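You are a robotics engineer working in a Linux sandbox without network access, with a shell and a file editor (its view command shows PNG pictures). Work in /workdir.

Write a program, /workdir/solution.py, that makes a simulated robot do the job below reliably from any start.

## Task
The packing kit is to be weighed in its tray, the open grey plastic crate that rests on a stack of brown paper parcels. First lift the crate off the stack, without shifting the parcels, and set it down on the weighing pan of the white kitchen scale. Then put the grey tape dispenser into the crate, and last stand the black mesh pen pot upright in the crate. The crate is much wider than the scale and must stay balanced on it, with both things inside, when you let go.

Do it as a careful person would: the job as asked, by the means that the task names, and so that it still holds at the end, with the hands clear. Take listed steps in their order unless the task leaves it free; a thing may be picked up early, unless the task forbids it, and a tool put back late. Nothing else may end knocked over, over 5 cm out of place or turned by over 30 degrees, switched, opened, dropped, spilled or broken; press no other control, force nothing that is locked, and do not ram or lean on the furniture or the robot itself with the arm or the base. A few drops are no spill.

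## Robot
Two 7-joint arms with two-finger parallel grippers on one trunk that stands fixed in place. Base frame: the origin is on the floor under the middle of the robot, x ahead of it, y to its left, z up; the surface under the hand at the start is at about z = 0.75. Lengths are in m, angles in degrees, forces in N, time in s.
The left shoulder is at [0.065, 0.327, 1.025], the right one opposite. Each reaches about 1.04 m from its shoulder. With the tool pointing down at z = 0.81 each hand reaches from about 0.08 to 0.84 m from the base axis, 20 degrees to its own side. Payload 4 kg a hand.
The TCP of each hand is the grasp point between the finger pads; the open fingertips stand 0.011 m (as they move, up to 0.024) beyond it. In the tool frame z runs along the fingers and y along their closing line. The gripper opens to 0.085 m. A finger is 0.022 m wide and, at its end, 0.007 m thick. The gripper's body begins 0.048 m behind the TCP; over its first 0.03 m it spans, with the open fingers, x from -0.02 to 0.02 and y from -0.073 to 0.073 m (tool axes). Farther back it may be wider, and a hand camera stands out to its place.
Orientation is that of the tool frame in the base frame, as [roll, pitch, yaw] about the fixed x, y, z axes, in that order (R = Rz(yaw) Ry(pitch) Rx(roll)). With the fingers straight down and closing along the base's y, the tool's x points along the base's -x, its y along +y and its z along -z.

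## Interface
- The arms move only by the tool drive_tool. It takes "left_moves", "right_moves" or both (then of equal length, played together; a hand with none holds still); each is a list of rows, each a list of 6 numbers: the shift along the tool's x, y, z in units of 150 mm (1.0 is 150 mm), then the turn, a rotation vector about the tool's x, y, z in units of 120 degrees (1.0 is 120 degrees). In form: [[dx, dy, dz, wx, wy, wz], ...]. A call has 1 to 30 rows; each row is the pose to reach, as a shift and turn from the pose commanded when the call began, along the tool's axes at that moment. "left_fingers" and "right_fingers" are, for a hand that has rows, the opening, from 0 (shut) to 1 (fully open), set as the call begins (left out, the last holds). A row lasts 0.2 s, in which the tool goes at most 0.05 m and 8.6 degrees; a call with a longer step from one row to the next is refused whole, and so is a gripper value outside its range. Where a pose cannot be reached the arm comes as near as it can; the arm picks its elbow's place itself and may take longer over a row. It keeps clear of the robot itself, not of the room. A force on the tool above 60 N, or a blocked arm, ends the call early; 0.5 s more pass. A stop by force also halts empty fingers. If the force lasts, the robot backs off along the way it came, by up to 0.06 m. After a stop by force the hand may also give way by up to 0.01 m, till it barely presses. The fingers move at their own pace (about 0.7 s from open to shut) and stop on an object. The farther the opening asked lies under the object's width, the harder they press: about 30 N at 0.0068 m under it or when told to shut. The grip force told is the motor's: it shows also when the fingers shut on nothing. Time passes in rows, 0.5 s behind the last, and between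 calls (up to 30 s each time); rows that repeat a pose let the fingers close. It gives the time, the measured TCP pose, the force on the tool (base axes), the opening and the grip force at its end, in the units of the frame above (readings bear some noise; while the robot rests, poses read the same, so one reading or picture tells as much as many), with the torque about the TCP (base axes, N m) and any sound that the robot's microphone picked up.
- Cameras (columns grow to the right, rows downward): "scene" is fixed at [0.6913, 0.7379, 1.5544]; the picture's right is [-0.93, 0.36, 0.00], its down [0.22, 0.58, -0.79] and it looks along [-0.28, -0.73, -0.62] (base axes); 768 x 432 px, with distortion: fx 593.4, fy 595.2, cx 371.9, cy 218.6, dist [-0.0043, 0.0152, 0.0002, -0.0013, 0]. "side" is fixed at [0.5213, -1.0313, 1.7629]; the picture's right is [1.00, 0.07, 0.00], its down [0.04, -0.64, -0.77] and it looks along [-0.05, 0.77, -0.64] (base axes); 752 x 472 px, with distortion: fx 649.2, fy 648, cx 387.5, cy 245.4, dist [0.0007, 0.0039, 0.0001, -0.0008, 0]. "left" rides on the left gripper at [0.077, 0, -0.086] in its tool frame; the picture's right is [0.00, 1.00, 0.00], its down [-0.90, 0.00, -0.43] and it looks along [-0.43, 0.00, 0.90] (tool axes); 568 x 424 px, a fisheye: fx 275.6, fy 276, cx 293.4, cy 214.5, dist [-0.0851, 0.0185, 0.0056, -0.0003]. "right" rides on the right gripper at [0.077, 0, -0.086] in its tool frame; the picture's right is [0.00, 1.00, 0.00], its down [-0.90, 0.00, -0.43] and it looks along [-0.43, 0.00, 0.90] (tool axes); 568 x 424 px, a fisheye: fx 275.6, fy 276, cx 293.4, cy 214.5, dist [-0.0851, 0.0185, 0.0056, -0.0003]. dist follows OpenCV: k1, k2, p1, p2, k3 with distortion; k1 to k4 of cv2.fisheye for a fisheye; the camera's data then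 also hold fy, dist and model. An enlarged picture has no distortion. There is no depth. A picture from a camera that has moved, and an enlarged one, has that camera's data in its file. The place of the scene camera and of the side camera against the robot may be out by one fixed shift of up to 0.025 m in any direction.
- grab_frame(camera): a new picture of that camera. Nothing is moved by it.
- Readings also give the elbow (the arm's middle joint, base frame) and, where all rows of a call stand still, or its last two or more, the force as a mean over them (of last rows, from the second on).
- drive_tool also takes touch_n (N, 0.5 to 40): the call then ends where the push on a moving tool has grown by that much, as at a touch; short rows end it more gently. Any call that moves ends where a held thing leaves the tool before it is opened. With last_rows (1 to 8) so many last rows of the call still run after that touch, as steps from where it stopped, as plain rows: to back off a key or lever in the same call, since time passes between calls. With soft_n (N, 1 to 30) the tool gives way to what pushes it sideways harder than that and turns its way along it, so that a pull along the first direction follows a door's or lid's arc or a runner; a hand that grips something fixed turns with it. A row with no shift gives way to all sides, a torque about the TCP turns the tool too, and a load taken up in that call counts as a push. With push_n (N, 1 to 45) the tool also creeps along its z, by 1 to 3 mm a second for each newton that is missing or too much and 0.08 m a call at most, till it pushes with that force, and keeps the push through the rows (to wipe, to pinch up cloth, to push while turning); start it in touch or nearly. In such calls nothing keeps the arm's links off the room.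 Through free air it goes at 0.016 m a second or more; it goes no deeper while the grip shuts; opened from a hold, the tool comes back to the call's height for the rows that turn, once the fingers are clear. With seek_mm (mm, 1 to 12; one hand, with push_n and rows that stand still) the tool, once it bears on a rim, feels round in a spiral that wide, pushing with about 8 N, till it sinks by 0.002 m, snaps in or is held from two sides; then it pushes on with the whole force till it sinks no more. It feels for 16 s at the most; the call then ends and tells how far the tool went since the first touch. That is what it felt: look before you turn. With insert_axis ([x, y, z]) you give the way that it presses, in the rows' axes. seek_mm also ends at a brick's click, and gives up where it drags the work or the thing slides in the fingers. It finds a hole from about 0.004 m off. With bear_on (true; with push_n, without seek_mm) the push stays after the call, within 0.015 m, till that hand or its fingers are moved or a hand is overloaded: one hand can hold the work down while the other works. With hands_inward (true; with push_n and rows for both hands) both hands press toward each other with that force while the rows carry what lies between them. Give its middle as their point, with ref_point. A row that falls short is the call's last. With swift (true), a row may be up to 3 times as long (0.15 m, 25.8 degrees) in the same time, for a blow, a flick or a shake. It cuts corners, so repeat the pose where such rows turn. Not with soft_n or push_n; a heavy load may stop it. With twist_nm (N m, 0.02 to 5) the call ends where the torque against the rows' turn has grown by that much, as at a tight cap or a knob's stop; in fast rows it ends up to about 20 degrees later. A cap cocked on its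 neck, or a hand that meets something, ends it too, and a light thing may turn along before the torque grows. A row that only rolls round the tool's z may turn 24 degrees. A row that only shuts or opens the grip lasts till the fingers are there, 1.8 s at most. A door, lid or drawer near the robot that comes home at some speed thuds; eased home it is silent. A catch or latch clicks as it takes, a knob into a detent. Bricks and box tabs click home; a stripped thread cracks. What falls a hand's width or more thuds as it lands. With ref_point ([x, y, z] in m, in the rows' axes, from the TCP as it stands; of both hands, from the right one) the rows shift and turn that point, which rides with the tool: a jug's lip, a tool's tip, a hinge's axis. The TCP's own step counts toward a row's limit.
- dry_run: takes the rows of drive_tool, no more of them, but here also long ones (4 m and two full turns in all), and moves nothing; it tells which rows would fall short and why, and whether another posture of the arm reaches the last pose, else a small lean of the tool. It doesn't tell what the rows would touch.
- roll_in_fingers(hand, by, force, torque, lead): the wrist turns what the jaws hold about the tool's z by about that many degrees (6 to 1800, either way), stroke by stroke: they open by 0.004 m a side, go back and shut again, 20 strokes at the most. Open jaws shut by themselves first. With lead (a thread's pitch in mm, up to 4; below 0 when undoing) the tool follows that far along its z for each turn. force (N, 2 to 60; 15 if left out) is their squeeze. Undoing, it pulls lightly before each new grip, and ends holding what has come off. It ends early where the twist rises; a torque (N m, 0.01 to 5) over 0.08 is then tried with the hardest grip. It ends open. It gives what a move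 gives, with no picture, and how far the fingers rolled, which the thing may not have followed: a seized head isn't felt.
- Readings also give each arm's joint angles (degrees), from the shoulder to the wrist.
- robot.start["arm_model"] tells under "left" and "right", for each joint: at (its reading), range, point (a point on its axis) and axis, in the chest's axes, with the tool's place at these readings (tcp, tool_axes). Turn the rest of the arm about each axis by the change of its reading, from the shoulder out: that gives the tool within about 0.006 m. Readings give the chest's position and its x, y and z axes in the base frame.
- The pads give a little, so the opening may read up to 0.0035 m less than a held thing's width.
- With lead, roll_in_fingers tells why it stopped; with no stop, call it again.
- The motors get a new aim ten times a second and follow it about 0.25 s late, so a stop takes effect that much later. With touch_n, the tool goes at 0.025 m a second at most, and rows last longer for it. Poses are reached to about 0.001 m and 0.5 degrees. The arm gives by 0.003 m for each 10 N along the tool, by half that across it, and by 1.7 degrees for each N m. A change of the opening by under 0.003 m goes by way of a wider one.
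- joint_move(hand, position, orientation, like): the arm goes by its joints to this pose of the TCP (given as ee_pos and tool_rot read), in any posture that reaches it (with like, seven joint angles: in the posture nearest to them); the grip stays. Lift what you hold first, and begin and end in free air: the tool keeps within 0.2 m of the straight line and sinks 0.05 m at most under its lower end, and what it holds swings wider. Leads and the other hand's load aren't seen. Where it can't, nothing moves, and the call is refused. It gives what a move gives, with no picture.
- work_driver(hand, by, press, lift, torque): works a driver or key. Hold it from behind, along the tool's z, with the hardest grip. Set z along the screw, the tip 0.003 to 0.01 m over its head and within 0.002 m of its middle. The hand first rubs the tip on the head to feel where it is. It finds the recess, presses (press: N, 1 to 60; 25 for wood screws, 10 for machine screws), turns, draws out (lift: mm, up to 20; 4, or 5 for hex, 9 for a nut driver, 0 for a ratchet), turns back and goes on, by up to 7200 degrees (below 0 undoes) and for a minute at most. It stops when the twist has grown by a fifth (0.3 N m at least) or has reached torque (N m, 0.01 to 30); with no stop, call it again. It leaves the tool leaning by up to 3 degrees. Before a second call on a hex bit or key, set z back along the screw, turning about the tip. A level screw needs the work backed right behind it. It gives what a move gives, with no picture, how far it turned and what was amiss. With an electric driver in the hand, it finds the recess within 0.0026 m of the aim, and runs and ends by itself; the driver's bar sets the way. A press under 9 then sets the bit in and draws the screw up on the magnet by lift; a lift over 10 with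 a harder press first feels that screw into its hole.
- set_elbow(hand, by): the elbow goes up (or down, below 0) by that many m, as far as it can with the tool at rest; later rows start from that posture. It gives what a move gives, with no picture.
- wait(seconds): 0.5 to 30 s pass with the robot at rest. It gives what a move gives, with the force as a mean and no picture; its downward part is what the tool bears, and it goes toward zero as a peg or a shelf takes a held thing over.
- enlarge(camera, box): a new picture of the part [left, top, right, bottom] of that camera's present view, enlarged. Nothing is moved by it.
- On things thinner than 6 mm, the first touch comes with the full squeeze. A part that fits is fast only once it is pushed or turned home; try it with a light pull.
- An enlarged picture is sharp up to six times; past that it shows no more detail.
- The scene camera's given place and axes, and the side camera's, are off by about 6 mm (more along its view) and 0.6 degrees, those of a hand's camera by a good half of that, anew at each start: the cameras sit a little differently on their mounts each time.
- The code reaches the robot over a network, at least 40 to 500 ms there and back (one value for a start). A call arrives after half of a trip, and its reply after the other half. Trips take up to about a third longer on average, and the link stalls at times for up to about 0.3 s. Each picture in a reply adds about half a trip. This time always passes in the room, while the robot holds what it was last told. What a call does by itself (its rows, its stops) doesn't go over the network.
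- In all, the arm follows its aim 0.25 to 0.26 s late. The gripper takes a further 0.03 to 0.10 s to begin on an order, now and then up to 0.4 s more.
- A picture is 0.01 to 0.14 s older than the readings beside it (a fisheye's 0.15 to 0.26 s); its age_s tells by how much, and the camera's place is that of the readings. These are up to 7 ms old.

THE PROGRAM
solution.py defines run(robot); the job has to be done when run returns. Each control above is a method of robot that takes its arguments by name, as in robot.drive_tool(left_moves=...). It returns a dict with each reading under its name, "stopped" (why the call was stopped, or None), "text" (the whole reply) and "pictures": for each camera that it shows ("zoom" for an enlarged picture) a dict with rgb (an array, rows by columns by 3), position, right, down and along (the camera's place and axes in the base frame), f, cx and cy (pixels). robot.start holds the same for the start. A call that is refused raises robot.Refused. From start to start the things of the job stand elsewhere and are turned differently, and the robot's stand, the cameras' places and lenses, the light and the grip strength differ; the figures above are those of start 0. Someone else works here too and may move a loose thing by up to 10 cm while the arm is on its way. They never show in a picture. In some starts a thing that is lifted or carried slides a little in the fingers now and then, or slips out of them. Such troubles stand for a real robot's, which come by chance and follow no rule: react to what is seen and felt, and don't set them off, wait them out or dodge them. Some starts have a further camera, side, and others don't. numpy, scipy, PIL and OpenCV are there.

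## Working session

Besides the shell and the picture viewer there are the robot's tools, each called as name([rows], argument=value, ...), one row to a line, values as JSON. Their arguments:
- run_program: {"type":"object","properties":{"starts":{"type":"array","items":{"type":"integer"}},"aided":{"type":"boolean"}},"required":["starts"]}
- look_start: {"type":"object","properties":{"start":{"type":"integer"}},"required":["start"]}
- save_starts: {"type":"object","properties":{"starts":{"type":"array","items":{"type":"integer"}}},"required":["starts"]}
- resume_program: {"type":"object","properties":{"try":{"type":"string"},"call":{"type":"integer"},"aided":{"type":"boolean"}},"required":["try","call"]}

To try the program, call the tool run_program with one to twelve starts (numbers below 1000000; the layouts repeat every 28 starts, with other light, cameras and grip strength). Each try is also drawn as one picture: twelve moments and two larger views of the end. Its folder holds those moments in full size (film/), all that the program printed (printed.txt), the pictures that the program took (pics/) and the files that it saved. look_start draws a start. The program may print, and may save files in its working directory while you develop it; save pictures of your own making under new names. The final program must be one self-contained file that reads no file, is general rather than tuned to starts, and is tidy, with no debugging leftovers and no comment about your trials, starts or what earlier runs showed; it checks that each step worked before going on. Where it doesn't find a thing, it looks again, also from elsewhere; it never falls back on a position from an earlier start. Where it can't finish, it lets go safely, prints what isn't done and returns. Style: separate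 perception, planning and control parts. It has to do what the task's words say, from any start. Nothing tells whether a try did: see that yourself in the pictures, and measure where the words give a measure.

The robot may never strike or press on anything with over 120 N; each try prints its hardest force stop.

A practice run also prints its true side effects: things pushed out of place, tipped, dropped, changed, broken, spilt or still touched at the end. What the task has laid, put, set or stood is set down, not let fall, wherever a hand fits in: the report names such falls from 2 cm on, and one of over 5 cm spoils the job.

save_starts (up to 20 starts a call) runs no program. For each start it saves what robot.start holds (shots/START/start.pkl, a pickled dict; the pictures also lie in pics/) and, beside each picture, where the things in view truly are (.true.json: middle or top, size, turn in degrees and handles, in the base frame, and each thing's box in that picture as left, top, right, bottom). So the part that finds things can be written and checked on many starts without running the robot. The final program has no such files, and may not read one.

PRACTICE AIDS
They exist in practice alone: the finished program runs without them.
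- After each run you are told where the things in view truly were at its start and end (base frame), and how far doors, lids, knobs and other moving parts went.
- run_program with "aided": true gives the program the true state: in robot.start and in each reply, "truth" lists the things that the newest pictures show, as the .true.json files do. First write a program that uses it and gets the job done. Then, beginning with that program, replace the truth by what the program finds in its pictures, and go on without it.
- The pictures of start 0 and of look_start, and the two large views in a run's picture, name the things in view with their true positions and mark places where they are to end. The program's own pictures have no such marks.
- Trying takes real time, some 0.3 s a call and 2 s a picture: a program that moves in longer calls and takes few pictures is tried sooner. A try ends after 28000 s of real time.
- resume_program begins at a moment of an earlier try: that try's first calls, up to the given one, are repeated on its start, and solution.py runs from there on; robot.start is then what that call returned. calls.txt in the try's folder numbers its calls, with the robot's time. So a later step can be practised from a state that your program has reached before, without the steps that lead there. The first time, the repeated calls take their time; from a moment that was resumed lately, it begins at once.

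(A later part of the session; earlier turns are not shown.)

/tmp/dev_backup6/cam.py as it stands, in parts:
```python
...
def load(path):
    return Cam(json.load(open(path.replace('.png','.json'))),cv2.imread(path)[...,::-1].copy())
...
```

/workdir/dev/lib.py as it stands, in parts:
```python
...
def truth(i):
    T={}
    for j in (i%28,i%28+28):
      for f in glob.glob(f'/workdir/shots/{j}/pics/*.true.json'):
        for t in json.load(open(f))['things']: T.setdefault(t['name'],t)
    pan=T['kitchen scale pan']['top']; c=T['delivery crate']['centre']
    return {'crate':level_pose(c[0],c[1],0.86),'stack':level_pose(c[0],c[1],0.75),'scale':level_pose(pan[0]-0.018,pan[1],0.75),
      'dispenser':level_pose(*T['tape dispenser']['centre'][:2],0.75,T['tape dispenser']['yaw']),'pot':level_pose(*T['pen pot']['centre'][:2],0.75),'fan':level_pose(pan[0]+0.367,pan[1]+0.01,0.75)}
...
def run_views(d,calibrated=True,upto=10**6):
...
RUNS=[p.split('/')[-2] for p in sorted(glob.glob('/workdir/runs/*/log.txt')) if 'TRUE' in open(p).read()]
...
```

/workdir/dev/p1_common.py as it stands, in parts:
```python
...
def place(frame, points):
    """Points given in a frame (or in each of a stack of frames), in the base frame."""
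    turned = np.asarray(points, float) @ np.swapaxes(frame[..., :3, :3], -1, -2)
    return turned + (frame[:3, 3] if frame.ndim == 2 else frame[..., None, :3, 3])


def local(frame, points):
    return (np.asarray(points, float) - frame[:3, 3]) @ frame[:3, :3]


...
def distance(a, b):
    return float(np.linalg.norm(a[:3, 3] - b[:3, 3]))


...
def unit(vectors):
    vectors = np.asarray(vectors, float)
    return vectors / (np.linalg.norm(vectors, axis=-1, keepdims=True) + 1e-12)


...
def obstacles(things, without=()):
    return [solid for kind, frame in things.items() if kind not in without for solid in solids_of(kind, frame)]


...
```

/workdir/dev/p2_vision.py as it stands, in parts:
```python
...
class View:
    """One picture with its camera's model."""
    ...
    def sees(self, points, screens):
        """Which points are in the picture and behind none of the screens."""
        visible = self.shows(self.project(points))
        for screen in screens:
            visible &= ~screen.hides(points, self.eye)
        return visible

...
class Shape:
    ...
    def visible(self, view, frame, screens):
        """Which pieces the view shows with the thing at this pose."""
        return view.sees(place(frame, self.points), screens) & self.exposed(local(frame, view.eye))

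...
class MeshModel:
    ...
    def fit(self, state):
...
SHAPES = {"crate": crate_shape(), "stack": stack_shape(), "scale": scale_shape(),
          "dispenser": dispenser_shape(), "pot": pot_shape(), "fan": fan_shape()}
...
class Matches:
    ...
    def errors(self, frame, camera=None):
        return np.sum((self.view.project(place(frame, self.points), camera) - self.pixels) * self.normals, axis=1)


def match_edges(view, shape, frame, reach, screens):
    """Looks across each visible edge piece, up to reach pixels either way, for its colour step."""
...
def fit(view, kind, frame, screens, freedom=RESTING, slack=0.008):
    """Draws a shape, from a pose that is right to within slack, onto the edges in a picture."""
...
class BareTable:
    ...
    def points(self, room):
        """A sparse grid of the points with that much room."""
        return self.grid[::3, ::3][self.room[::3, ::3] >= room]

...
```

View /tmp/a.png

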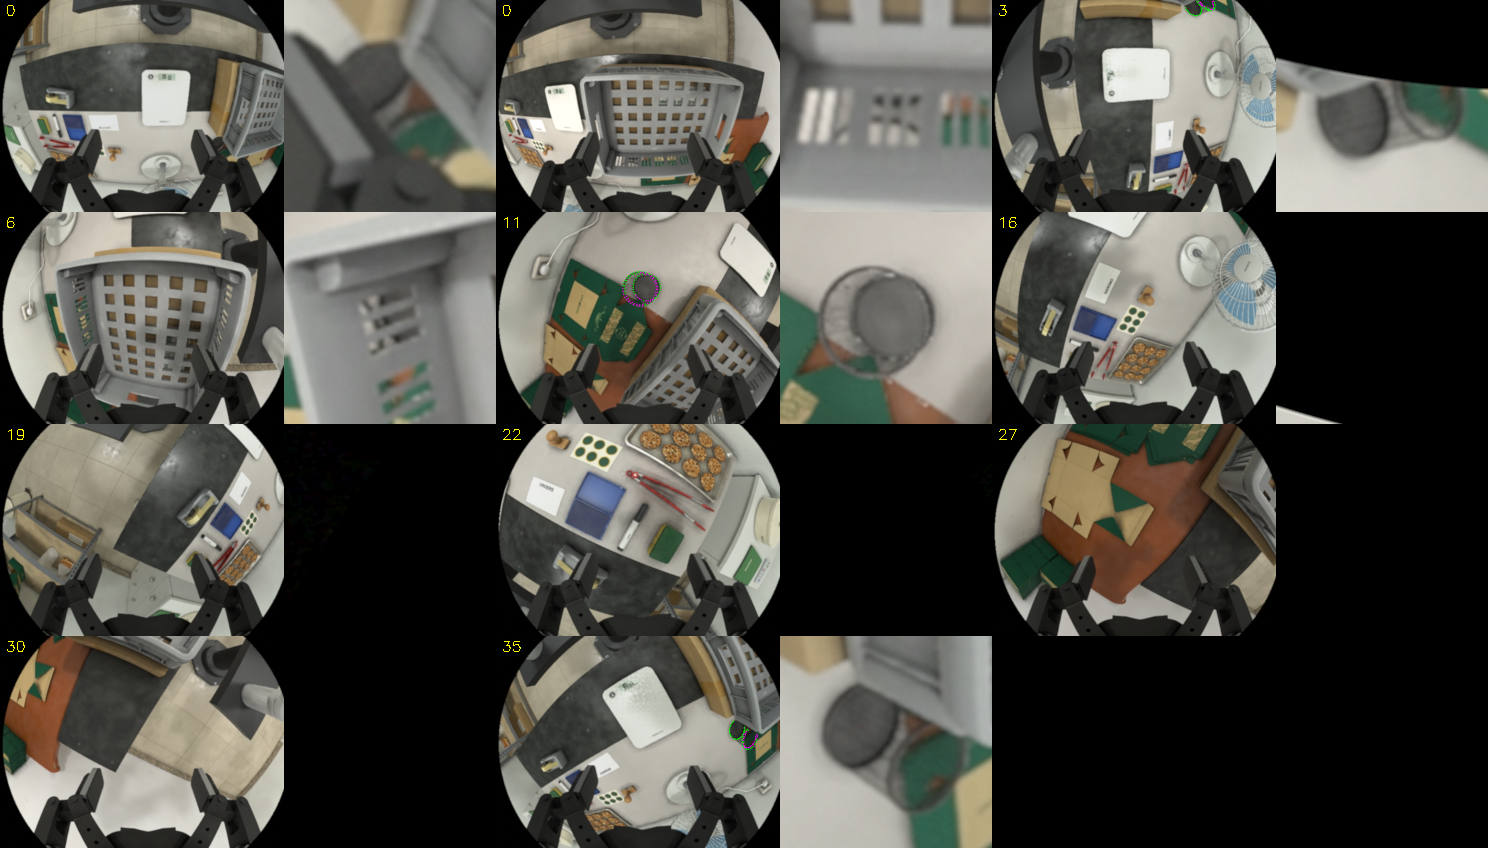

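```bash
cd /workdir/dev; cat > mk_pots.py <<'E'
from lib import *
kind=sys.argv[1]; out=[]
for d in [r for r in RUNS if r>='023']:
    try: V=run_views(d)
    except Exception as e: continue
    T=truth(int(d.split('start')[1].split('_')[0])); seen=[]
    for v in V:
        f=v.true.get(kind)
        if f is None or distance(v.frame,f)>0.65 or min(abs(f[2,3]-z) for z in (0.75,0.78,0.86))>0.002: continue
        rel=v.eye-f[:3,3]
        if any(np.linalg.norm(rel-r)<0.04 and distance(f,g)<0.03 for r,g in seen): continue
        th={**{k:T[k] for k in('stack','scale','fan')},**{k:x for k,x in v.known.items() if k!=kind}}
        if v.sees(place(f,SHAPES[kind].points),obstacles(th)).mean()<0.6: continue
        seen.append((rel,f))
        out.append((d,v.call,v.hand,v.frame,v.tool,dict(v.picture,rgb=cv2.imencode('.png',v.picture['rgb'])[1]),cv2.imencode('.png',v.usable)[1],f,th))
print(len(out)); pickle.dump(out,open(f'/tmp/{kind}s.pkl','wb'))
E
cat >> lib.py <<'E'

def stored(kind,step=1,off=0):
    for d,c,h,fr,tool,pic,us,true,th,*_ in pickle.load(open(f'/tmp/{kind}s.pkl','rb'))[off::step]:
        pic=dict(pic,rgb=cv2.imdecode(pic['rgb'],cv2.IMREAD_COLOR)); v=View(h,pic,tool,0.085); v.usable=cv2.imdecode(us,0); v.frame=fr; v.doubt=np.zeros(6); v.run=d; v.call=c
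        yield v,true,th
E
rm /tmp/crates.pkl; (python3 mk_pots.py pot & python3 mk_pots.py dispenser; wait); cat > /tmp/v.py <<'E'
import sys; sys.path.insert(0,'/workdir/dev')
from lib import *
sh=SHAPES['pot']; R=[]; P=[]
for v,f,th in stored('pot'):
    scr=obstacles(th); s=fit(v,'pot',f,scr)
    if s.matches is None or distance(s.frame,f)>0.006: R.append((0,0,0,0)); continue
    e=local(s.frame,v.eye); ang=np.degrees(np.arctan2(np.hypot(*e[:2]),e[2]-0.05)); D=np.linalg.norm(e)
    R.append((s.score,ang,D,f[2,3]))
    m=match_edges(v,sh,s.frame,max(0.002*276/D,2.0),scr); idx=np.flatnonzero(sh.fitted&sh.visible(v,s.frame,scr))
    b=m.weights*np.exp(-0.5*(m.errors(s.frame)/(1.3*max(0.276/D,1)))**2)
    p=sh.points[idx]; ray=p-e; z=np.where(p[:,2]>0.05,0.004,0.094); hit=p+ray*((z-p[:,2])/ray[:,2])[:,None]
    for i,bb,h in zip(idx,b,hit): P.append((i%6,bb,(np.hypot(*h[:2])-0.04)*1000,D,np.degrees(np.arcsin(np.dot(unit(e-sh.points[i]),sh.facing[i])))))
R=np.array(R); P=np.array(P); print(len(R),(R[:,0]==0).sum())
for a0,a1 in ((0,8),(8,14),(14,22),(22,35),(35,80)):
    for d0,d1 in ((0.1,0.3),(0.3,0.7)):
        k=(R[:,1]>=a0)&(R[:,1]<a1)&(R[:,2]>=d0)&(R[:,2]<d1)
        if k.sum(): print(a0,a1,d0,k.sum(),np.percentile(R[k,0],(0,10,50)).round(2))
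bins=[-40,-15,-8,-4,0,4,8,15,30,300]
print('by where the sight line crosses the other ring (mm outside it)',bins)
for t in range(6): print(t,[f'{P[k,1].mean():.2f}({k.sum()})' if k.sum() else '-' for k in [(P[:,0]==t)&(P[:,2]>=a)&(P[:,2]<b)&(P[:,3]>0.3) for a,b in zip(bins,bins[1:])]])
bins=[0,4,8,12,18,25,40,90]; print('by grazing angle',bins)
for t in range(6): print(t,[f'{P[k,1].mean():.2f}({k.sum()})' if k.sum() else '-' for k in [(P[:,0]==t)&(P[:,4]>=a)&(P[:,4]<b)&(P[:,3]>0.3) for a,b in zip(bins,bins[1:])]])
E
python3 /tmp/v.py
```

```text
479
680
479 0
0 8 0.3 22 [0.41 0.49 0.59]
8 14 0.1 99 [0.58 0.65 0.73]
8 14 0.3 40 [0.5  0.58 0.64]
14 22 0.1 90 [0.55 0.64 0.76]
14 22 0.3 48 [0.52 0.6  0.72]
22 35 0.1 16 [0.53 0.54 0.68]
22 35 0.3 61 [0.59 0.69 0.75]
35 80 0.1 33 [0.63 0.67 0.77]
35 80 0.3 70 [0.57 0.74 0.85]
by where the sight line crosses the other ring (mm outside it) [-40, -15, -8, -4, 0, 4, 8, 15, 30, 300]
0 ['-', '-', '-', '-', '0.83(105)', '0.81(196)', '0.79(452)', '0.85(1149)', '0.90(3316)']
1 ['0.33(453)', '0.15(375)', '0.09(284)', '0.25(284)', '0.57(276)', '0.51(174)', '0.74(233)', '0.86(411)', '0.87(542)']
2 ['0.49(516)', '0.29(407)', '0.28(276)', '0.26(273)', '0.31(200)', '0.63(159)', '0.76(199)', '0.76(399)', '0.77(677)']
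3 ['-', '-', '-', '0.19(29)', '0.17(212)', '0.21(256)', '0.59(549)', '0.77(1276)', '0.83(2889)']
4 ['-', '-', '-', '-', '0.84(137)', '0.87(283)', '0.79(453)', '0.61(596)', '0.86(1547)']
5 ['0.90(1456)', '0.71(927)', '0.61(599)', '0.47(622)', '0.74(382)', '0.83(222)', '0.89(358)', '0.93(509)', '0.97(392)']
by grazing angle [0, 4, 8, 12, 18, 25, 40, 90]
0 ['0.82(614)', '0.80(643)', '0.83(639)', '0.88(903)', '0.91(943)', '0.93(948)', '0.91(528)']
1 ['0.74(533)', '0.41(480)', '0.33(391)', '0.34(400)', '0.47(379)', '0.54(616)', '0.75(233)']
2 ['0.31(531)', '0.26(485)', '0.31(410)', '0.50(420)', '0.77(377)', '0.83(639)', '0.89(244)']
3 ['0.33(644)', '0.51(640)', '0.70(679)', '0.84(908)', '0.88(874)', '0.88(959)', '0.83(507)']
4 ['0.84(666)', '0.73(575)', '0.69(398)', '0.70(425)', '0.86(437)', '0.92(465)', '0.98(50)']
5 ['0.64(805)', '0.56(787)', '0.70(815)', '0.84(1059)', '0.92(750)', '0.94(970)', '0.94(281)']
```

```bash
cd /workdir/dev; ls; wc -l p?_*.py
```

```text
brief.sh
build.sh
calls.py
cam.py
ed.py
exp1.py
exp_mesh.py
f_dispenser.png
f_pot.png
hook.py
lib.py
lylib.py
meshlib.py
mk_crate.py
mk_lying.py
mk_pots.py
p1_common.py
p2_vision.py
p3_planning.py
p4_control.py
p5_job.py
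rec.py
replay.py
s1.png
s2.png
sab.py
sab.sh
sheet.py
summ.py
t_a.py
t_alias.py
t_aside.py
t_b.py
t_bare.py
t_c.py
t_crate.py
t_d.py
t_dims.py
t_disp.py
t_dist.py
t_e.py
t_false.py
t_fan.py
t_lying.py
t_mask.py
t_mem.py
t_mesh.py
t_pick.py
t_plan.py
t_pot.py
t_rec.py
t_start.py
t_survey.py
xlib.py
   247 p1_common.py
   885 p2_vision.py
   465 p3_planning.py
   362 p4_control.py
   272 p5_job.py
  2231 total
```

```bash
cd /workdir/dev; cat p1_common.py; sed -n 1,330p p2_vision.py
```

```text
"""Weigh the packing kit: crate onto the scale, then dispenser and pen pot into the crate.

Parts: dimensions and geometry, perception, planning, control, and the job itself.
A pose is a 4 x 4 matrix in the base frame. A thing's own frame has its origin in the
middle of its underside, z up.
"""
from collections import Counter, deque
from contextlib import suppress
from dataclasses import dataclass, replace
from functools import lru_cache
from itertools import islice, product

import cv2
import numpy as np
from scipy.optimize import minimize
from scipy.spatial.transform import Rotation

# ======================================================================================
# Dimensions (m) and geometry
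# ======================================================================================

HANDS = ("left", "right")
OTHER = {"left": "right", "right": "left"}
LOOSE = ("dispenser", "pot")
TABLE_Z = 0.75
FULL_OPENING = 0.085
CAMERA_PLACE = np.array([0.077, 0.0, -0.086])   # in the tool frame

CRATE_SIZE = np.array([0.30, 0.36, 0.12])    # the handles are in the walls at +y and -y
CRATE_WALL = 0.010
CRATE_FLOOR = 0.012
HOLES_PITCH = np.array([0.048, 0.0429, 0.0])    # of the grid of holes in its floor
HOLES_OFFSET = -0.003                        # of that grid's middle, along x
STACK_SIZE = np.array([0.28, 0.40, 0.11])
SCALE_SIZE = np.array([0.22, 0.17, 0.018])   # the display and the button are at -x
PAN_MIDDLE = np.array([0.018, 0.0, 0.018])
PAN_SIZE = np.array([0.14, 0.146])
BUTTON_MIDDLE = np.array([-0.086, -0.055, 0.021])
BUTTON_RADIUS = 0.009
DISPENSER_SIZE = np.array([0.15, 0.058, 0.072])   # the roll is at +x
POT_RADIUS = 0.04
POT_HEIGHT = 0.098
POT_BAND = 0.0085                            # of plain metal, round its mouth and its foot
FAN_FOOT_RADIUS = 0.106
LEVEL_WITHIN = 4.0                           # degrees

X, Y, Z = np.eye(3)


class Setback(Exception):
    """Something went otherwise than planned, so the job has to look again."""


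def pose(position=(0.0, 0.0, 0.0), rotation=None):
    result = np.eye(4)
    result[:3, 3] = position
    if rotation is not None:
        result[:3, :3] = rotation
    return result


def turn(axis, degrees):
    """The pose that turns about an axis through the origin."""
    return pose(rotation=Rotation.from_rotvec(np.radians(degrees) * np.asarray(axis)).as_matrix())


def level_pose(x, y, z, yaw=0.0):
    return pose((x, y, z)) @ turn(Z, yaw)


def shifted(frame, offset):
    return pose(offset) @ frame


def over(frame, height):
    return shifted(frame, (height - frame[2, 3]) * Z)


def nudged(frame, change):
    """The frame shifted and turned about its own origin by a 6-vector in base axes (m, rad)."""
    return pose(frame[:3, 3] + change[:3], Rotation.from_rotvec(change[3:]).as_matrix() @ frame[:3, :3])


def place(frame, points):
    """Points given in a frame (or in each of a stack of frames), in the base frame."""
    turned = np.asarray(points, float) @ np.swapaxes(frame[..., :3, :3], -1, -2)
    return turned + (frame[:3, 3] if frame.ndim == 2 else frame[..., None, :3, 3])


def local(frame, points):
    return (np.asarray(points, float) - frame[:3, 3]) @ frame[:3, :3]


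def yaw_of(frame):
    return np.degrees(np.arctan2(frame[1, 0], frame[0, 0]))


def tilt_of(frame):
    return np.degrees(np.arccos(np.clip(frame[2, 2], -1.0, 1.0)))


def distance(a, b):
    return float(np.linalg.norm(a[:3, 3] - b[:3, 3]))


def angle_between(a, b):
    return float(np.degrees(Rotation.from_matrix(a[:3, :3].T @ b[:3, :3]).magnitude()))


def wrap(degrees):
    return (degrees + 180.0) % 360.0 - 180.0


def unit(vectors):
    vectors = np.asarray(vectors, float)
    return vectors / (np.linalg.norm(vectors, axis=-1, keepdims=True) + 1e-12)


@dataclass
class Solid:
    """A box, or a cylinder along its own z, given by its middle's pose and its half sizes."""
    frame: np.ndarray
    half: np.ndarray
    round: bool = False

    def gap(self, points):
        """The signed distance of points from the surface."""
        inner = np.abs(local(self.frame, points))
        if self.round:
            beyond = np.stack([np.hypot(inner[..., 0], inner[..., 1]) - self.half[0],
                               inner[..., 2] - self.half[2]], axis=-1)
        else:
            beyond = inner - self.half
        return np.linalg.norm(np.maximum(beyond, 0.0), axis=-1) + np.minimum(beyond.max(axis=-1), 0.0)

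    def hides(self, points, eye):
        """Whether the bounding box lies between the eye and each point."""
        start = local(self.frame, eye)
        ray = local(self.frame, points) - start
        ray = np.where(np.abs(ray) < 1e-9, 1e-9, ray)
        first, second = (-self.half - start) / ray, (self.half - start) / ray
        enter, leave = np.minimum(first, second).max(axis=-1), np.maximum(first, second).min(axis=-1)
        return (enter < leave) & (leave > 0.0) & (enter < 1.0 - 0.004 / np.linalg.norm(ray, axis=-1))


def block(frame, size, offset=(0.0, 0.0, 0.0), round=False):
    """A solid whose underside's middle lies at an offset in the frame."""
    half = np.asarray(size, float) / 2
    return Solid(frame @ pose(np.asarray(offset) + half[2] * Z), half, round)


TABLE = block(pose((0.0, 0.0, TABLE_Z - 1.0)), (4.0, 4.0, 1.0))
CLUTTER = block(pose((0.0, 0.0, TABLE_Z)), (4.0, 4.0, 0.10))    # where small unknown things may stand


def solids_of(kind, frame):
    """The room that a thing takes up."""
    if kind == "crate":
        depth, length, height = CRATE_SIZE
        return ([block(frame, (depth, length, CRATE_FLOOR))]
                + [block(frame, (CRATE_WALL, length, height), side * (depth - CRATE_WALL) / 2 * X) for side in (-1, 1)]
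                + [block(frame, (depth, CRATE_WALL, height), side * (length - CRATE_WALL) / 2 * Y) for side in (-1, 1)])
    if kind == "pot":
        return [block(frame, (2 * POT_RADIUS, 2 * POT_RADIUS, POT_HEIGHT), round=True)]
    if kind == "fan":
        head = frame @ pose((0.0, 0.0, 0.265)) @ turn(Y, 90)
        return [block(frame, (2 * FAN_FOOT_RADIUS, 2 * FAN_FOOT_RADIUS, 0.02), round=True),
                block(frame, (0.16, 0.07, 0.06)),
                block(frame, (0.07, 0.07, 0.25), round=True),
                block(head, (0.27, 0.27, 0.10), -0.08 * Z, round=True),
                block(head, (0.12, 0.12, 0.12), round=True)]
    return [block(frame, {"stack": STACK_SIZE, "scale": SCALE_SIZE, "dispenser": DISPENSER_SIZE}[kind])]


def obstacles(things, without=()):
    return [solid for kind, frame in things.items() if kind not in without for solid in solids_of(kind, frame)]


def outline_of(kind):
    """Points round a thing in its own frame, as balls (x, y, z, radius) of no size."""
    if kind == "pot":
        angles = np.radians(np.arange(0, 360, 22.5))
        ring, heights = POT_RADIUS * np.stack([np.cos(angles), np.sin(angles)], axis=1), (0.0, POT_HEIGHT)
    else:
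        size, count = (CRATE_SIZE, 40) if kind == "crate" else (DISPENSER_SIZE, 6)
        corners = np.array([(1, 1), (-1, 1), (-1, -1), (1, -1)]) * size[:2] / 2
        ring = np.linspace(corners, np.roll(corners, -1, axis=0), count, endpoint=False).reshape(-1, 2)
        heights = (0.0, size[2])
    return np.array([(x, y, z, 0.0) for x, y in ring for z in heights])


OUTLINES = {kind: outline_of(kind) for kind in ("crate", *LOOSE)}


def middles_of(kind, frames):
    return place(frames, OUTLINES[kind][:, :3]).mean(axis=-2)


def is_lying(frame):
    return tilt_of(frame) > 45.0


def is_upright(frame):
    return tilt_of(frame) < 10.0


def rolled(degrees):
    """The dispenser rolled about its length, touching the plane z = 0."""
    height = np.abs([np.sin(np.radians(degrees)), np.cos(np.radians(degrees))]) @ DISPENSER_SIZE[1:] / 2
    return pose(height * Z) @ turn(X, degrees) @ pose(-DISPENSER_SIZE * Z / 2)


def postures(kind):
    """The ways in which a thing can rest on the plane z = 0: upright first, then on its sides."""
    if kind == "pot":
        return [np.eye(4), pose((-POT_HEIGHT / 2, 0.0, POT_RADIUS)) @ turn(Y, 90)]
    if kind == "dispenser":
        return [rolled(degrees) for degrees in (0, 90, -90)]
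    return [np.eye(4)]


def displacement(kind, before, after):
    """How far the farthest part of a thing has gone; the pot's turning about its own axis doesn't count."""
    points = [(0.0, 0.0, 0.0), POT_HEIGHT * Z] if kind == "pot" else [(0.07, 0.0, 0.0), (-0.07, 0.0, 0.05)]
    return float(np.linalg.norm(place(before, points) - place(after, points), axis=1).max())


def hand_solid(tool):
    """The room that a whole hand takes up."""
    return block(tool, (0.2, 0.2, 0.4), (0.01, 0.0, -0.375), round=True)


def hand_balls(opening):
    """Balls (x, y, z, radius) in the tool frame that cover a hand, its camera and its wrist."""
    tip = 0.024 - 0.013 * (opening / FULL_OPENING) ** 2
    balls = [(0.080, 0.0, -0.095, 0.026), (0.050, 0.0, -0.125, 0.025), (0.060, 0.0, -0.185, 0.035),
             (-0.045, 0.0, -0.140, 0.025), (0.0, 0.0, -0.080, 0.030)]
    balls += [(0.0, 0.0, z, 0.047) for z in (-0.12, -0.17, -0.22, -0.27, -0.32)]
    for side in (-1, 1):
        pad = side * (opening / 2 + 0.004)
        balls += [(x, pad, tip - back, 0.004) for x in (-0.007, 0.007) for back in (0.004, 0.019, 0.034)]
        balls += [(0.0, pad + side * 0.008, tip - 0.040, 0.012),
                  (0.0, side * (0.020 + 0.38 * opening), tip - 0.062, 0.019),
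                  (0.0, side * (0.042 + 0.12 * opening), -0.075, 0.021)]
    return np.array(balls)


# ======================================================================================
# Perception: pictures, shape models, search and fit
# ======================================================================================

# Pictures are read as log brightness, yellowness and redness. Which grows toward an edge's inner side:
BRIGHTER, DARKER, YELLOWER, EITHER = (1.0, 0.0, 0.0), (-1.0, 0.0, 0.0), (0.0, 2.0, 0.0), (0.0, 0.0, 0.0)
NO_FACE = np.zeros(3)

# What a piece of a shape serves for. One of its coat is no edge: it lies where the thing is plain grey.
# A crowded one has other edges close by, so it has little say till a fit is nearly right.
SEARCH, FIT, BOTH, COAT, CROWDED = 1, 2, 3, 4, 8

# How far a fit may shift (m) and turn (rad) a thing on a known surface, any other thing, and a camera.
RESTING = np.array([0.01, 0.01, 0.0, 0.0, 0.0, 0.1])
ANYHOW = np.array([0.01, 0.01, 0.005, 0.05, 0.05, 0.1])
MOUNT_ERROR = np.array([0.004, 0.004, 0.004, 0.005, 0.005, 0.005])

CRATE_FALLS_WITHIN = 0.08   # m from where it was held


class View:
    """One picture with its camera's model."""

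    SHARP, SOFT = 0.7, 1.1      # pixels of blur

    def __init__(self, hand, picture, tool, opening):
        self.hand, self.picture, self.tool = hand, picture, tool
        axes = Rotation.from_matrix(np.array([picture["right"], picture["down"], picture["along"]]).T)
        self.stated = pose(picture["position"], axes.as_matrix())
        self.frame, self.doubt = self.stated, MOUNT_ERROR
        self.height, self.width = picture["rgb"].shape[:2]
        self.usable = self._usable_pixels(opening)
        self.closeups = []

    def _usable_pixels(self, opening):
        """All but the black corners of a fisheye and the hand's own parts."""
        mask = np.ones((self.height, self.width), np.uint8)
        dark = (cv2.blur(self.picture["rgb"].max(axis=2), (5, 5)) < 8).astype(np.uint8)
        labels = cv2.connectedComponents(dark)[1]
        corners = [label for label in labels[[0, 0, -1, -1], [0, -1, 0, -1]] if label]
        mask[np.isin(labels, corners)] = 0
        balls = hand_balls(opening)
        corners = np.array([(x, y, z) for x in (-1, 1) for y in (-1, 1) for z in (-1, 1)]) * 0.8
        for side in (-1, 1):
            chain = balls[side * balls[:, 1] > 0]
            for group in (chain[:7], chain[6:8], chain[7:]):
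                points = (group[:, None, :3] + group[:, None, 3:] * corners).reshape(-1, 3)
                outline = cv2.convexHull(self.project(place(self.tool, points)).astype(np.int32))
                cv2.fillConvexPoly(mask, outline, 0)
        palm = self.project(place(self.tool, [(0.0, 0.0, -0.045)]))[0]
        mask[int(palm[1]):] = 0
        return cv2.erode(mask, np.ones((15, 15), np.uint8))

    @property
    def eye(self):
        return self.frame[:3, 3]

    def project(self, points, frame=None):
        """Pixel coordinates of points; far outside the picture for those that the lens can't see."""
        picture = self.picture
        inner = local(self.frame if frame is None else frame, points)
        x, y, z = inner[..., 0], inner[..., 1], inner[..., 2]
        radius = np.hypot(x, y) + 1e-9
        angle = np.minimum(np.arctan2(radius, z), 1.6)
        gain = angle * np.polyval([*picture["dist"][::-1], 1.0], angle ** 2) / radius
        return np.stack([picture["f"] * gain * x + picture["cx"], picture["fy"] * gain * y + picture["cy"]], axis=-1)

    def shows(self, pixels):
        columns, rows = np.moveaxis(np.round(pixels).astype(int), -1, 0)
        inside = (columns > 1) & (columns < self.width - 2) & (rows > 1) & (rows < self.height - 2)
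        return inside & (self.usable[rows * inside, columns * inside] > 0)

    def sees(self, points, screens):
        """Which points are in the picture and behind none of the screens."""
        visible = self.shows(self.project(points))
        for screen in screens:
            visible &= ~screen.hides(points, self.eye)
        return visible

    @lru_cache(4)
    def _colours(self, blur):
        red, green, blue = cv2.split(np.log(self.picture["rgb"].astype(np.float32) + 15.0))
        colours = np.dstack([(red + green + blue) / 3, (red + green) / 2 - blue, red - green])
        return cv2.GaussianBlur(colours, (0, 0), blur)

    def read(self, pixels, blur=SHARP):
        return cv2.remap(self._colours(blur), pixels.astype(np.float32), None, cv2.INTER_LINEAR,
                         borderMode=cv2.BORDER_REPLICATE)

    def from_above(self, xs, ys, z):
        """The picture laid on the level plane at height z (rows along x), and where it is known."""
        grid = np.dstack(np.broadcast_arrays(xs[:, None], ys[None, :], z))
        pixels = self.project(grid)
        return self.read(pixels, self.SOFT), self.shows(pixels)

    def mesh_at(self, grid, screens):
        """How much the view looks like mesh at a grid of points, from -1 to 1; zero where that isn't known."""
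        mesh = np.zeros(grid.shape[:2], np.float32)
        untinted = np.clip((0.45 - self.read(self.project(grid), self.SOFT)[..., 1]) / 0.08, -1.0, 1.0)
        for closeup in sorted(self.closeups, key=lambda closeup: closeup.focal_length):
            values = np.minimum(closeup.mesh_at(local(self.frame, grid)), untinted)
            mesh = np.where(np.isnan(values), mesh, values)
        return mesh * self.sees(grid, screens)


class Closeup:
    """An enlarged part of a view, read for the fine criss-cross of the pot's mesh."""

    BOXES = [[left, top, left + 125, top + 125] for left in (106, 231, 356) for top in (0, 125, 250)]
    PIXEL = 0.0005      # m of a lying pot that a pixel is made to cover

    def __init__(self, view, picture):
        focal_length, centre = picture["f"], np.array([picture["cx"], picture["cy"]])
        sight = view.frame[:3, :3] @ (*(np.array(picture["rgb"].shape[1::-1]) / 2 - centre) / focal_length, 1.0)
        depth = (view.eye[2] - TABLE_Z - POT_RADIUS) / max(-sight[2], 0.2)
        shrink = np.clip(depth / focal_length / self.PIXEL, 0.2, 1.0)
        self.focal_length, self.centre = shrink * focal_length, shrink * (centre + 0.5) - 0.5
        grey = cv2.resize(picture["rgb"].mean(axis=2, dtype=np.float32), None, fx=shrink, fy=shrink,
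                          interpolation=cv2.INTER_AREA)
        crossings = cv2.cornerMinEigenVal(cv2.GaussianBlur(np.log(grey + 15.0), (0, 0), 0.9), 5)
        self.grain = cv2.medianBlur(np.clip(1250.0 * np.sqrt(np.abs(crossings)), 1, 255).astype(np.uint8), 13)

    def mesh_at(self, grid):
        """The same as for a view, for points in the camera's frame; not a number outside the picture."""
        pixels = self.focal_length * grid[..., :2] / np.maximum(grid[..., 2:], 1e-3) + self.centre
        mesh = np.clip(np.log(self.grain / np.float32(30.0)) / 0.5, -1.0, 1.0)
        return cv2.remap(mesh, pixels.astype(np.float32), None, cv2.INTER_LINEAR, borderValue=np.nan)


class Shape:
    """Short pieces of a thing's edges in its own frame.

    Each has a direction, the way to the edge's inner side, the colour step expected there, and
    may be an edge only while one face looks toward the camera and another one looks away.
    A rounded edge is given by the axis and the radius of its bulge.
    """

    def __init__(self, span, yaw_step, reach, bar, least, foreign=(0.0, 0.0, 0.0)):
        self.span, self.yaw_step = span, yaw_step        # the degrees of yaw to search, and the step
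        self.reach = reach                               # m to probe beside an edge
        self.bar, self.least = bar, least                # the score and the share seen that count as found
        self.foreign = np.array(foreign)                 # how much a step in each channel speaks against it
        self.pieces = []

    def line(self, start, end, inward, colour, spacing, facing=NO_FACE, averted=NO_FACE, bulge=0.0, use=BOTH):
        start, end = np.asarray(start, float), np.asarray(end, float)
        count = max(1, round(np.linalg.norm(end - start) / spacing))
        for share in (np.arange(count) + 0.5) / count:
            self.pieces.append(np.concatenate([start + share * (end - start), unit(end - start), unit(inward),
                                               facing, averted, colour, [bulge, use]]))

    def chain(self, corners, inward, colour, spacing, **details):
        for start, end in zip(corners, corners[1:]):
            self.line(start, end, inward, colour, spacing, **details)

    def loop(self, corners, colour, spacing, **details):
        """The closed level outline through the corners, which run counter-clockwise."""
        for start, end in zip(corners, np.roll(corners, -1, axis=0)):
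            self.line(start, end, np.cross(Z, end - start), colour, spacing, **details)

    def circle(self, middle, radius, colour, count, **details):
        angles = np.arange(count) * 2 * np.pi / count
        rim = radius / np.cos(np.pi / count) * np.stack([np.cos(angles), np.sin(angles), 0 * angles], axis=1)
        self.loop(np.asarray(middle) + rim, colour, np.inf, **details)

    def finish(self):
        table = np.array(self.pieces)
        self.axes, self.along, self.inward, self.facing, self.averted = np.split(table[:, :15], 5, axis=1)
        self.colour, self.bulge = table[:, 15:18], table[:, 18:19]
        self.searched, self.fitted, self.coat, self.crowded = (table[:, 19].astype(int) & use > 0
                                                               for use in (SEARCH, FIT, COAT, CROWDED))
        self.points = self.axes - self.bulge * self.inward
        return self

    def silhouette(self, eye):
        """Where the pieces are for an eye at this point of the own frame, and the ways to their inner sides."""
        across = np.cross(self.along, eye - self.axes)
        inward = unit(across) * np.sign(np.sum(across * self.inward, axis=1, keepdims=True))
        nearness = np.minimum(self.bulge ** 2 / np.sum(across ** 2, axis=1, keepdims=True), 0.5)
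        return self.axes - self.bulge / np.sqrt(1.0 - nearness) * inward, inward

    def exposed(self, eye):
        """Which pieces are edges for an eye at this point of the own frame."""
        to_eye = eye - self.points
        return (np.sum(self.facing * to_eye, axis=1) >= 0) & (np.sum(self.averted * to_eye, axis=1) <= 0)

    def visible(self, view, frame, screens):
        """Which pieces the view shows with the thing at this pose."""
        return view.sees(place(frame, self.points), screens) & self.exposed(local(frame, view.eye))

    def coat_fits(self, view, frame, screens):
        """How well, from 0 to 1, the view shows the coat's colour with the thing at this pose."""
        points = self.points[self.coat & self.visible(view, frame, screens)]
        if not len(points):
            return float(not self.coat.any())
        colours = view.read(view.project(place(frame, points))[None])[0]
        return min(1.25 * np.mean(np.hypot(*colours[:, 1:].T) < 0.25), 1.0)


def rounded_rectangle(size, radius, z):
    corners = []
    for quarter, (sx, sy) in enumerate([(1, 1), (-1, 1), (-1, -1), (1, -1)]):
        for angle in np.radians(90 * quarter + np.array([0, 30, 60, 90])):
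            corners.append((sx * (size[0] / 2 - radius) + radius * np.cos(angle),
                            sy * (size[1] / 2 - radius) + radius * np.sin(angle), z))
    return np.array(corners)


def crate_shape():
    shape = Shape(span=180, yaw_step=4, reach=0.006, bar=0.62, least=0.25)
    for row in range(-2, 3):
        for column in range(-3, 4):
            middle = HOLES_PITCH * (row, column, 0) + (HOLES_OFFSET, 0.0, CRATE_FLOOR)
            for side in (X, Y, -X, -Y):
                edge, half = middle + 0.0124 * side, 0.008 * np.cross(Z, side)
                shape.line(edge - half, edge + half, -side, EITHER, np.inf, averted=-side - 0.2 * Z,
                           use=FIT if (row + column) % 2 else BOTH)
    for side, across in ((X, Y), (-X, Y), (Y, X), (-Y, X)):
        half = across * (CRATE_SIZE / 2 - 0.02)
        rim, foot = side * CRATE_SIZE / 2 + CRATE_SIZE[2] * Z, side * (CRATE_SIZE / 2 - 0.001) + 0.003 * Z
        shape.line(rim - half, rim + half, -side - Z, EITHER, 0.012, averted=side, use=BOTH | CROWDED)
        shape.line(foot - half, foot + half, Z - side, EITHER, 0.012, facing=side, use=FIT | CROWDED)
    return shape.finish()


def stack_shape():
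    shape = Shape(span=12, yaw_step=3, reach=0.006, bar=0.62, least=0.06)
    for side, across in ((X, Y), (-X, Y), (Y, X), (-Y, X)):
        edge, half, up = side * STACK_SIZE / 2, across * (STACK_SIZE / 2 - 0.002), STACK_SIZE[2] * Z
        shape.line(edge - half, edge + half, unit(Z - side), YELLOWER, 0.01, facing=side - 0.15 * Z)
        shape.line(edge - half + up, edge + half + up, -side, YELLOWER, 0.01, averted=side)
        for end in (-1, 1):
            corner = edge + end * across * STACK_SIZE / 2
            shape.line(corner, corner + up, -end * across, YELLOWER, 0.008, facing=side, averted=end * across,
                       use=FIT)
    return shape.finish()


def scale_shape():
    shape = Shape(span=360, yaw_step=4, reach=0.005, bar=0.7, least=0.45)
    shape.loop(rounded_rectangle(SCALE_SIZE + 0.001, 0.02, SCALE_SIZE[2] - 0.002), BRIGHTER, 0.012)
    shape.circle(BUTTON_MIDDLE - 0.001 * Z, BUTTON_RADIUS, DARKER, 12)
    return shape.finish()


def dispenser_shape():
    """Mainly the yellowish tape, from the cutter over the roll; then the dark spool and the grey body."""
    shape = Shape(span=360, yaw_step=8, reach=0.004, bar=0.66, least=0.3, foreign=(0.0, 0.0, 3.0))
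    cutter, hub, radius = np.array([-0.066, 0.0, 0.061]), np.array([0.023, 0.0, 0.042]), 0.0345
    roll = [hub + radius * np.array([np.cos(angle), 0.0, np.sin(angle)]) for angle in np.radians([100, 80, 60, 40, 20])]
    profile = np.array([(-0.068, 0.0, 0.056), (-0.058, 0.0, 0.047), (-0.045, 0.0, 0.032), (-0.030, 0.0, 0.030),
                        (0.0, 0.0, 0.036), (0.030, 0.0, 0.050), (0.050, 0.0, 0.042), (0.066, 0.0, 0.031)])
    for side in (Y, -Y):
        band, beside_roll = 0.010 * side, 0.4 * cutter + 0.6 * roll[0]
        shape.line(cutter + band, beside_roll + band, -side, YELLOWER, 0.006)
        shape.line(beside_roll + band, roll[0] + band, -side, YELLOWER, 0.006, averted=side - 0.2 * Z)
        for start, end in zip(roll, roll[1:]):
            shape.line(start + band, end + band, -side, YELLOWER, 0.006, facing=unit(start + end - 2 * hub),
                       averted=side - 0.1 * Z)
        shape.chain(profile + 0.026 * side, -side - Z, EITHER, 0.012, averted=side - 0.1 * Z, bulge=0.003, use=FIT)
        spool_end = np.array([0.025, 0.0, 0.050]) + 0.023 * side
        shape.line(spool_end - 0.011 * X, spool_end + 0.011 * X, -side, DARKER, 0.004, facing=0.5 * Z - side,
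                   averted=-side - 0.5 * Z)
        foot = 0.028 * side + 0.003 * Z
        shape.line(foot - 0.065 * X, foot + 0.065 * X, Z - side, EITHER, 0.015, facing=side - 0.1 * Z, use=FIT)
    shape.line(cutter - 0.008 * Y, cutter + 0.008 * Y, X, YELLOWER, 0.003)
    shape.line(hub - 0.008 * Y, hub + 0.008 * Y, -X - 0.3 * Z, YELLOWER, 0.003, bulge=radius)
    return shape.finish()


def lying_dispenser_shape():
    """On either side: the roll where it stands out, the tape, and the outline of the upper cheek."""
    shape = Shape(span=360, yaw_step=8, reach=0.004, bar=0.62, least=0.2, foreign=(0.0, 0.0, 2.0))
    hub = np.array([0.0275, 0.0, 0.0375])
    cheek = np.array([(-73, 0, 0), (-73, 0, 53), (-59, 0, 54), (-50, 0, 39), (-38, 0, 31), (-5, 0, 35), (28, 0, 50),
                      (40, 0, 49), (70, 0, 31), (74, 0, 18), (74, 0, 0), (-73, 0, 0)]) / 1000.0
    for side in (Y, -Y):
        shape.line((-0.050, 0.010 * side[1], 0.058), (0.0, 0.010 * side[1], 0.068), -side, YELLOWER, 0.008, use=FIT)
        for start, end in zip(cheek, cheek[1:]):
            shape.line(start + 0.028 * side, end + 0.028 * side, np.cross(Y, end - start), EITHER, 0.015, facing=side)
        for z in (0.008, 0.022):
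            shape.line((-0.06, 0.029 * side[1], z), (0.06, 0.029 * side[1], z), Z, EITHER, 0.012, facing=side, use=COAT)
        for angle in np.radians(np.arange(25, 166, 7)):
            out = np.array([np.cos(angle), 0.0, np.sin(angle)])
            half, rim, core = 0.002 * np.cross(Y, out), hub + 0.034 * out, hub + 0.019 * out + 0.010 * side
            for edge, faces in ((rim + 0.010 * side, {"facing": side, "averted": out - 0.01 * side}),
                                (rim - 0.010 * side, {"facing": out - 0.01 * side, "averted": -side})):
                shape.line(edge - half, edge + half, -out, YELLOWER, np.inf, **faces)
            if 90 < np.degrees(angle) < 140:
                shape.line(core - half, core + half, out, YELLOWER, np.inf, facing=side + 2.0 * Z)
    return shape.finish()


def pot_shape():
    """The edges of the dark bands round its mouth and its foot."""
    shape = Shape(span=0, yaw_step=8, reach=0.003, bar=0.62, least=0.2)
    for angle in np.radians(np.arange(0, 360, 10)):
        out = np.array([np.cos(angle), np.sin(angle), 0.0])
        half = 0.002 * np.cross(Z, out)
        for radius, z, inward, face in ((0.0403, 0.097, -out - Z, -out), (0.0408, 0.091, Z - out, out),
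                                        (0.0380, 0.095, out - Z, out), (0.0383, 0.090, out + Z, -out),
                                        (0.0400, 0.000, Z - out, out), (0.0400, 0.009, -out - Z, -out)):
            edge = radius * out + z * Z
            shape.line(edge - half, edge + half, inward, DARKER, np.inf, facing=face, use=FIT)
    shape.circle((0.0, 0.0, POT_HEIGHT - 0.004), POT_RADIUS + 0.0026, DARKER, 32, use=SEARCH)
    shape.circle((0.0, 0.0, POT_HEIGHT - 0.004), POT_RADIUS - 0.0045, BRIGHTER, 24, use=SEARCH)
    shape.circle((0.0, 0.0, 0.006), POT_RADIUS + 0.0023, DARKER, 28, use=SEARCH)
    return shape.finish()


def fan_shape():
    """The front of its white foot, and the dial on that."""
    shape = Shape(span=360, yaw_step=10, reach=0.005, bar=0.68, least=0.45, foreign=(0.0, 0.5, 0.5))
    rim = [(FAN_FOOT_RADIUS * np.cos(angle), FAN_FOOT_RADIUS * np.sin(angle), 0.011)
           for angle in np.radians(np.arange(75, 286, 7.5))]
    for start, end in zip(rim, rim[1:]):
        shape.line(start, end, np.cross(Z, np.subtract(end, start)), BRIGHTER, np.inf)
    shape.circle((-0.059, 0.0, 0.044), 0.015, DARKER, 12)
    return shape.finish()


class MeshModel:
    """The pot's mesh and black parts against one patch in some views. A lying pot is known by these.

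    A state is x and y of the pot's middle, the height of its support, and the yaw and the tilt of its axis.
    """

    bar, least = 0.5, 0.6
    SPREAD = np.array([0.01, 0.01, 0.004, 15.0, 12.0])
```

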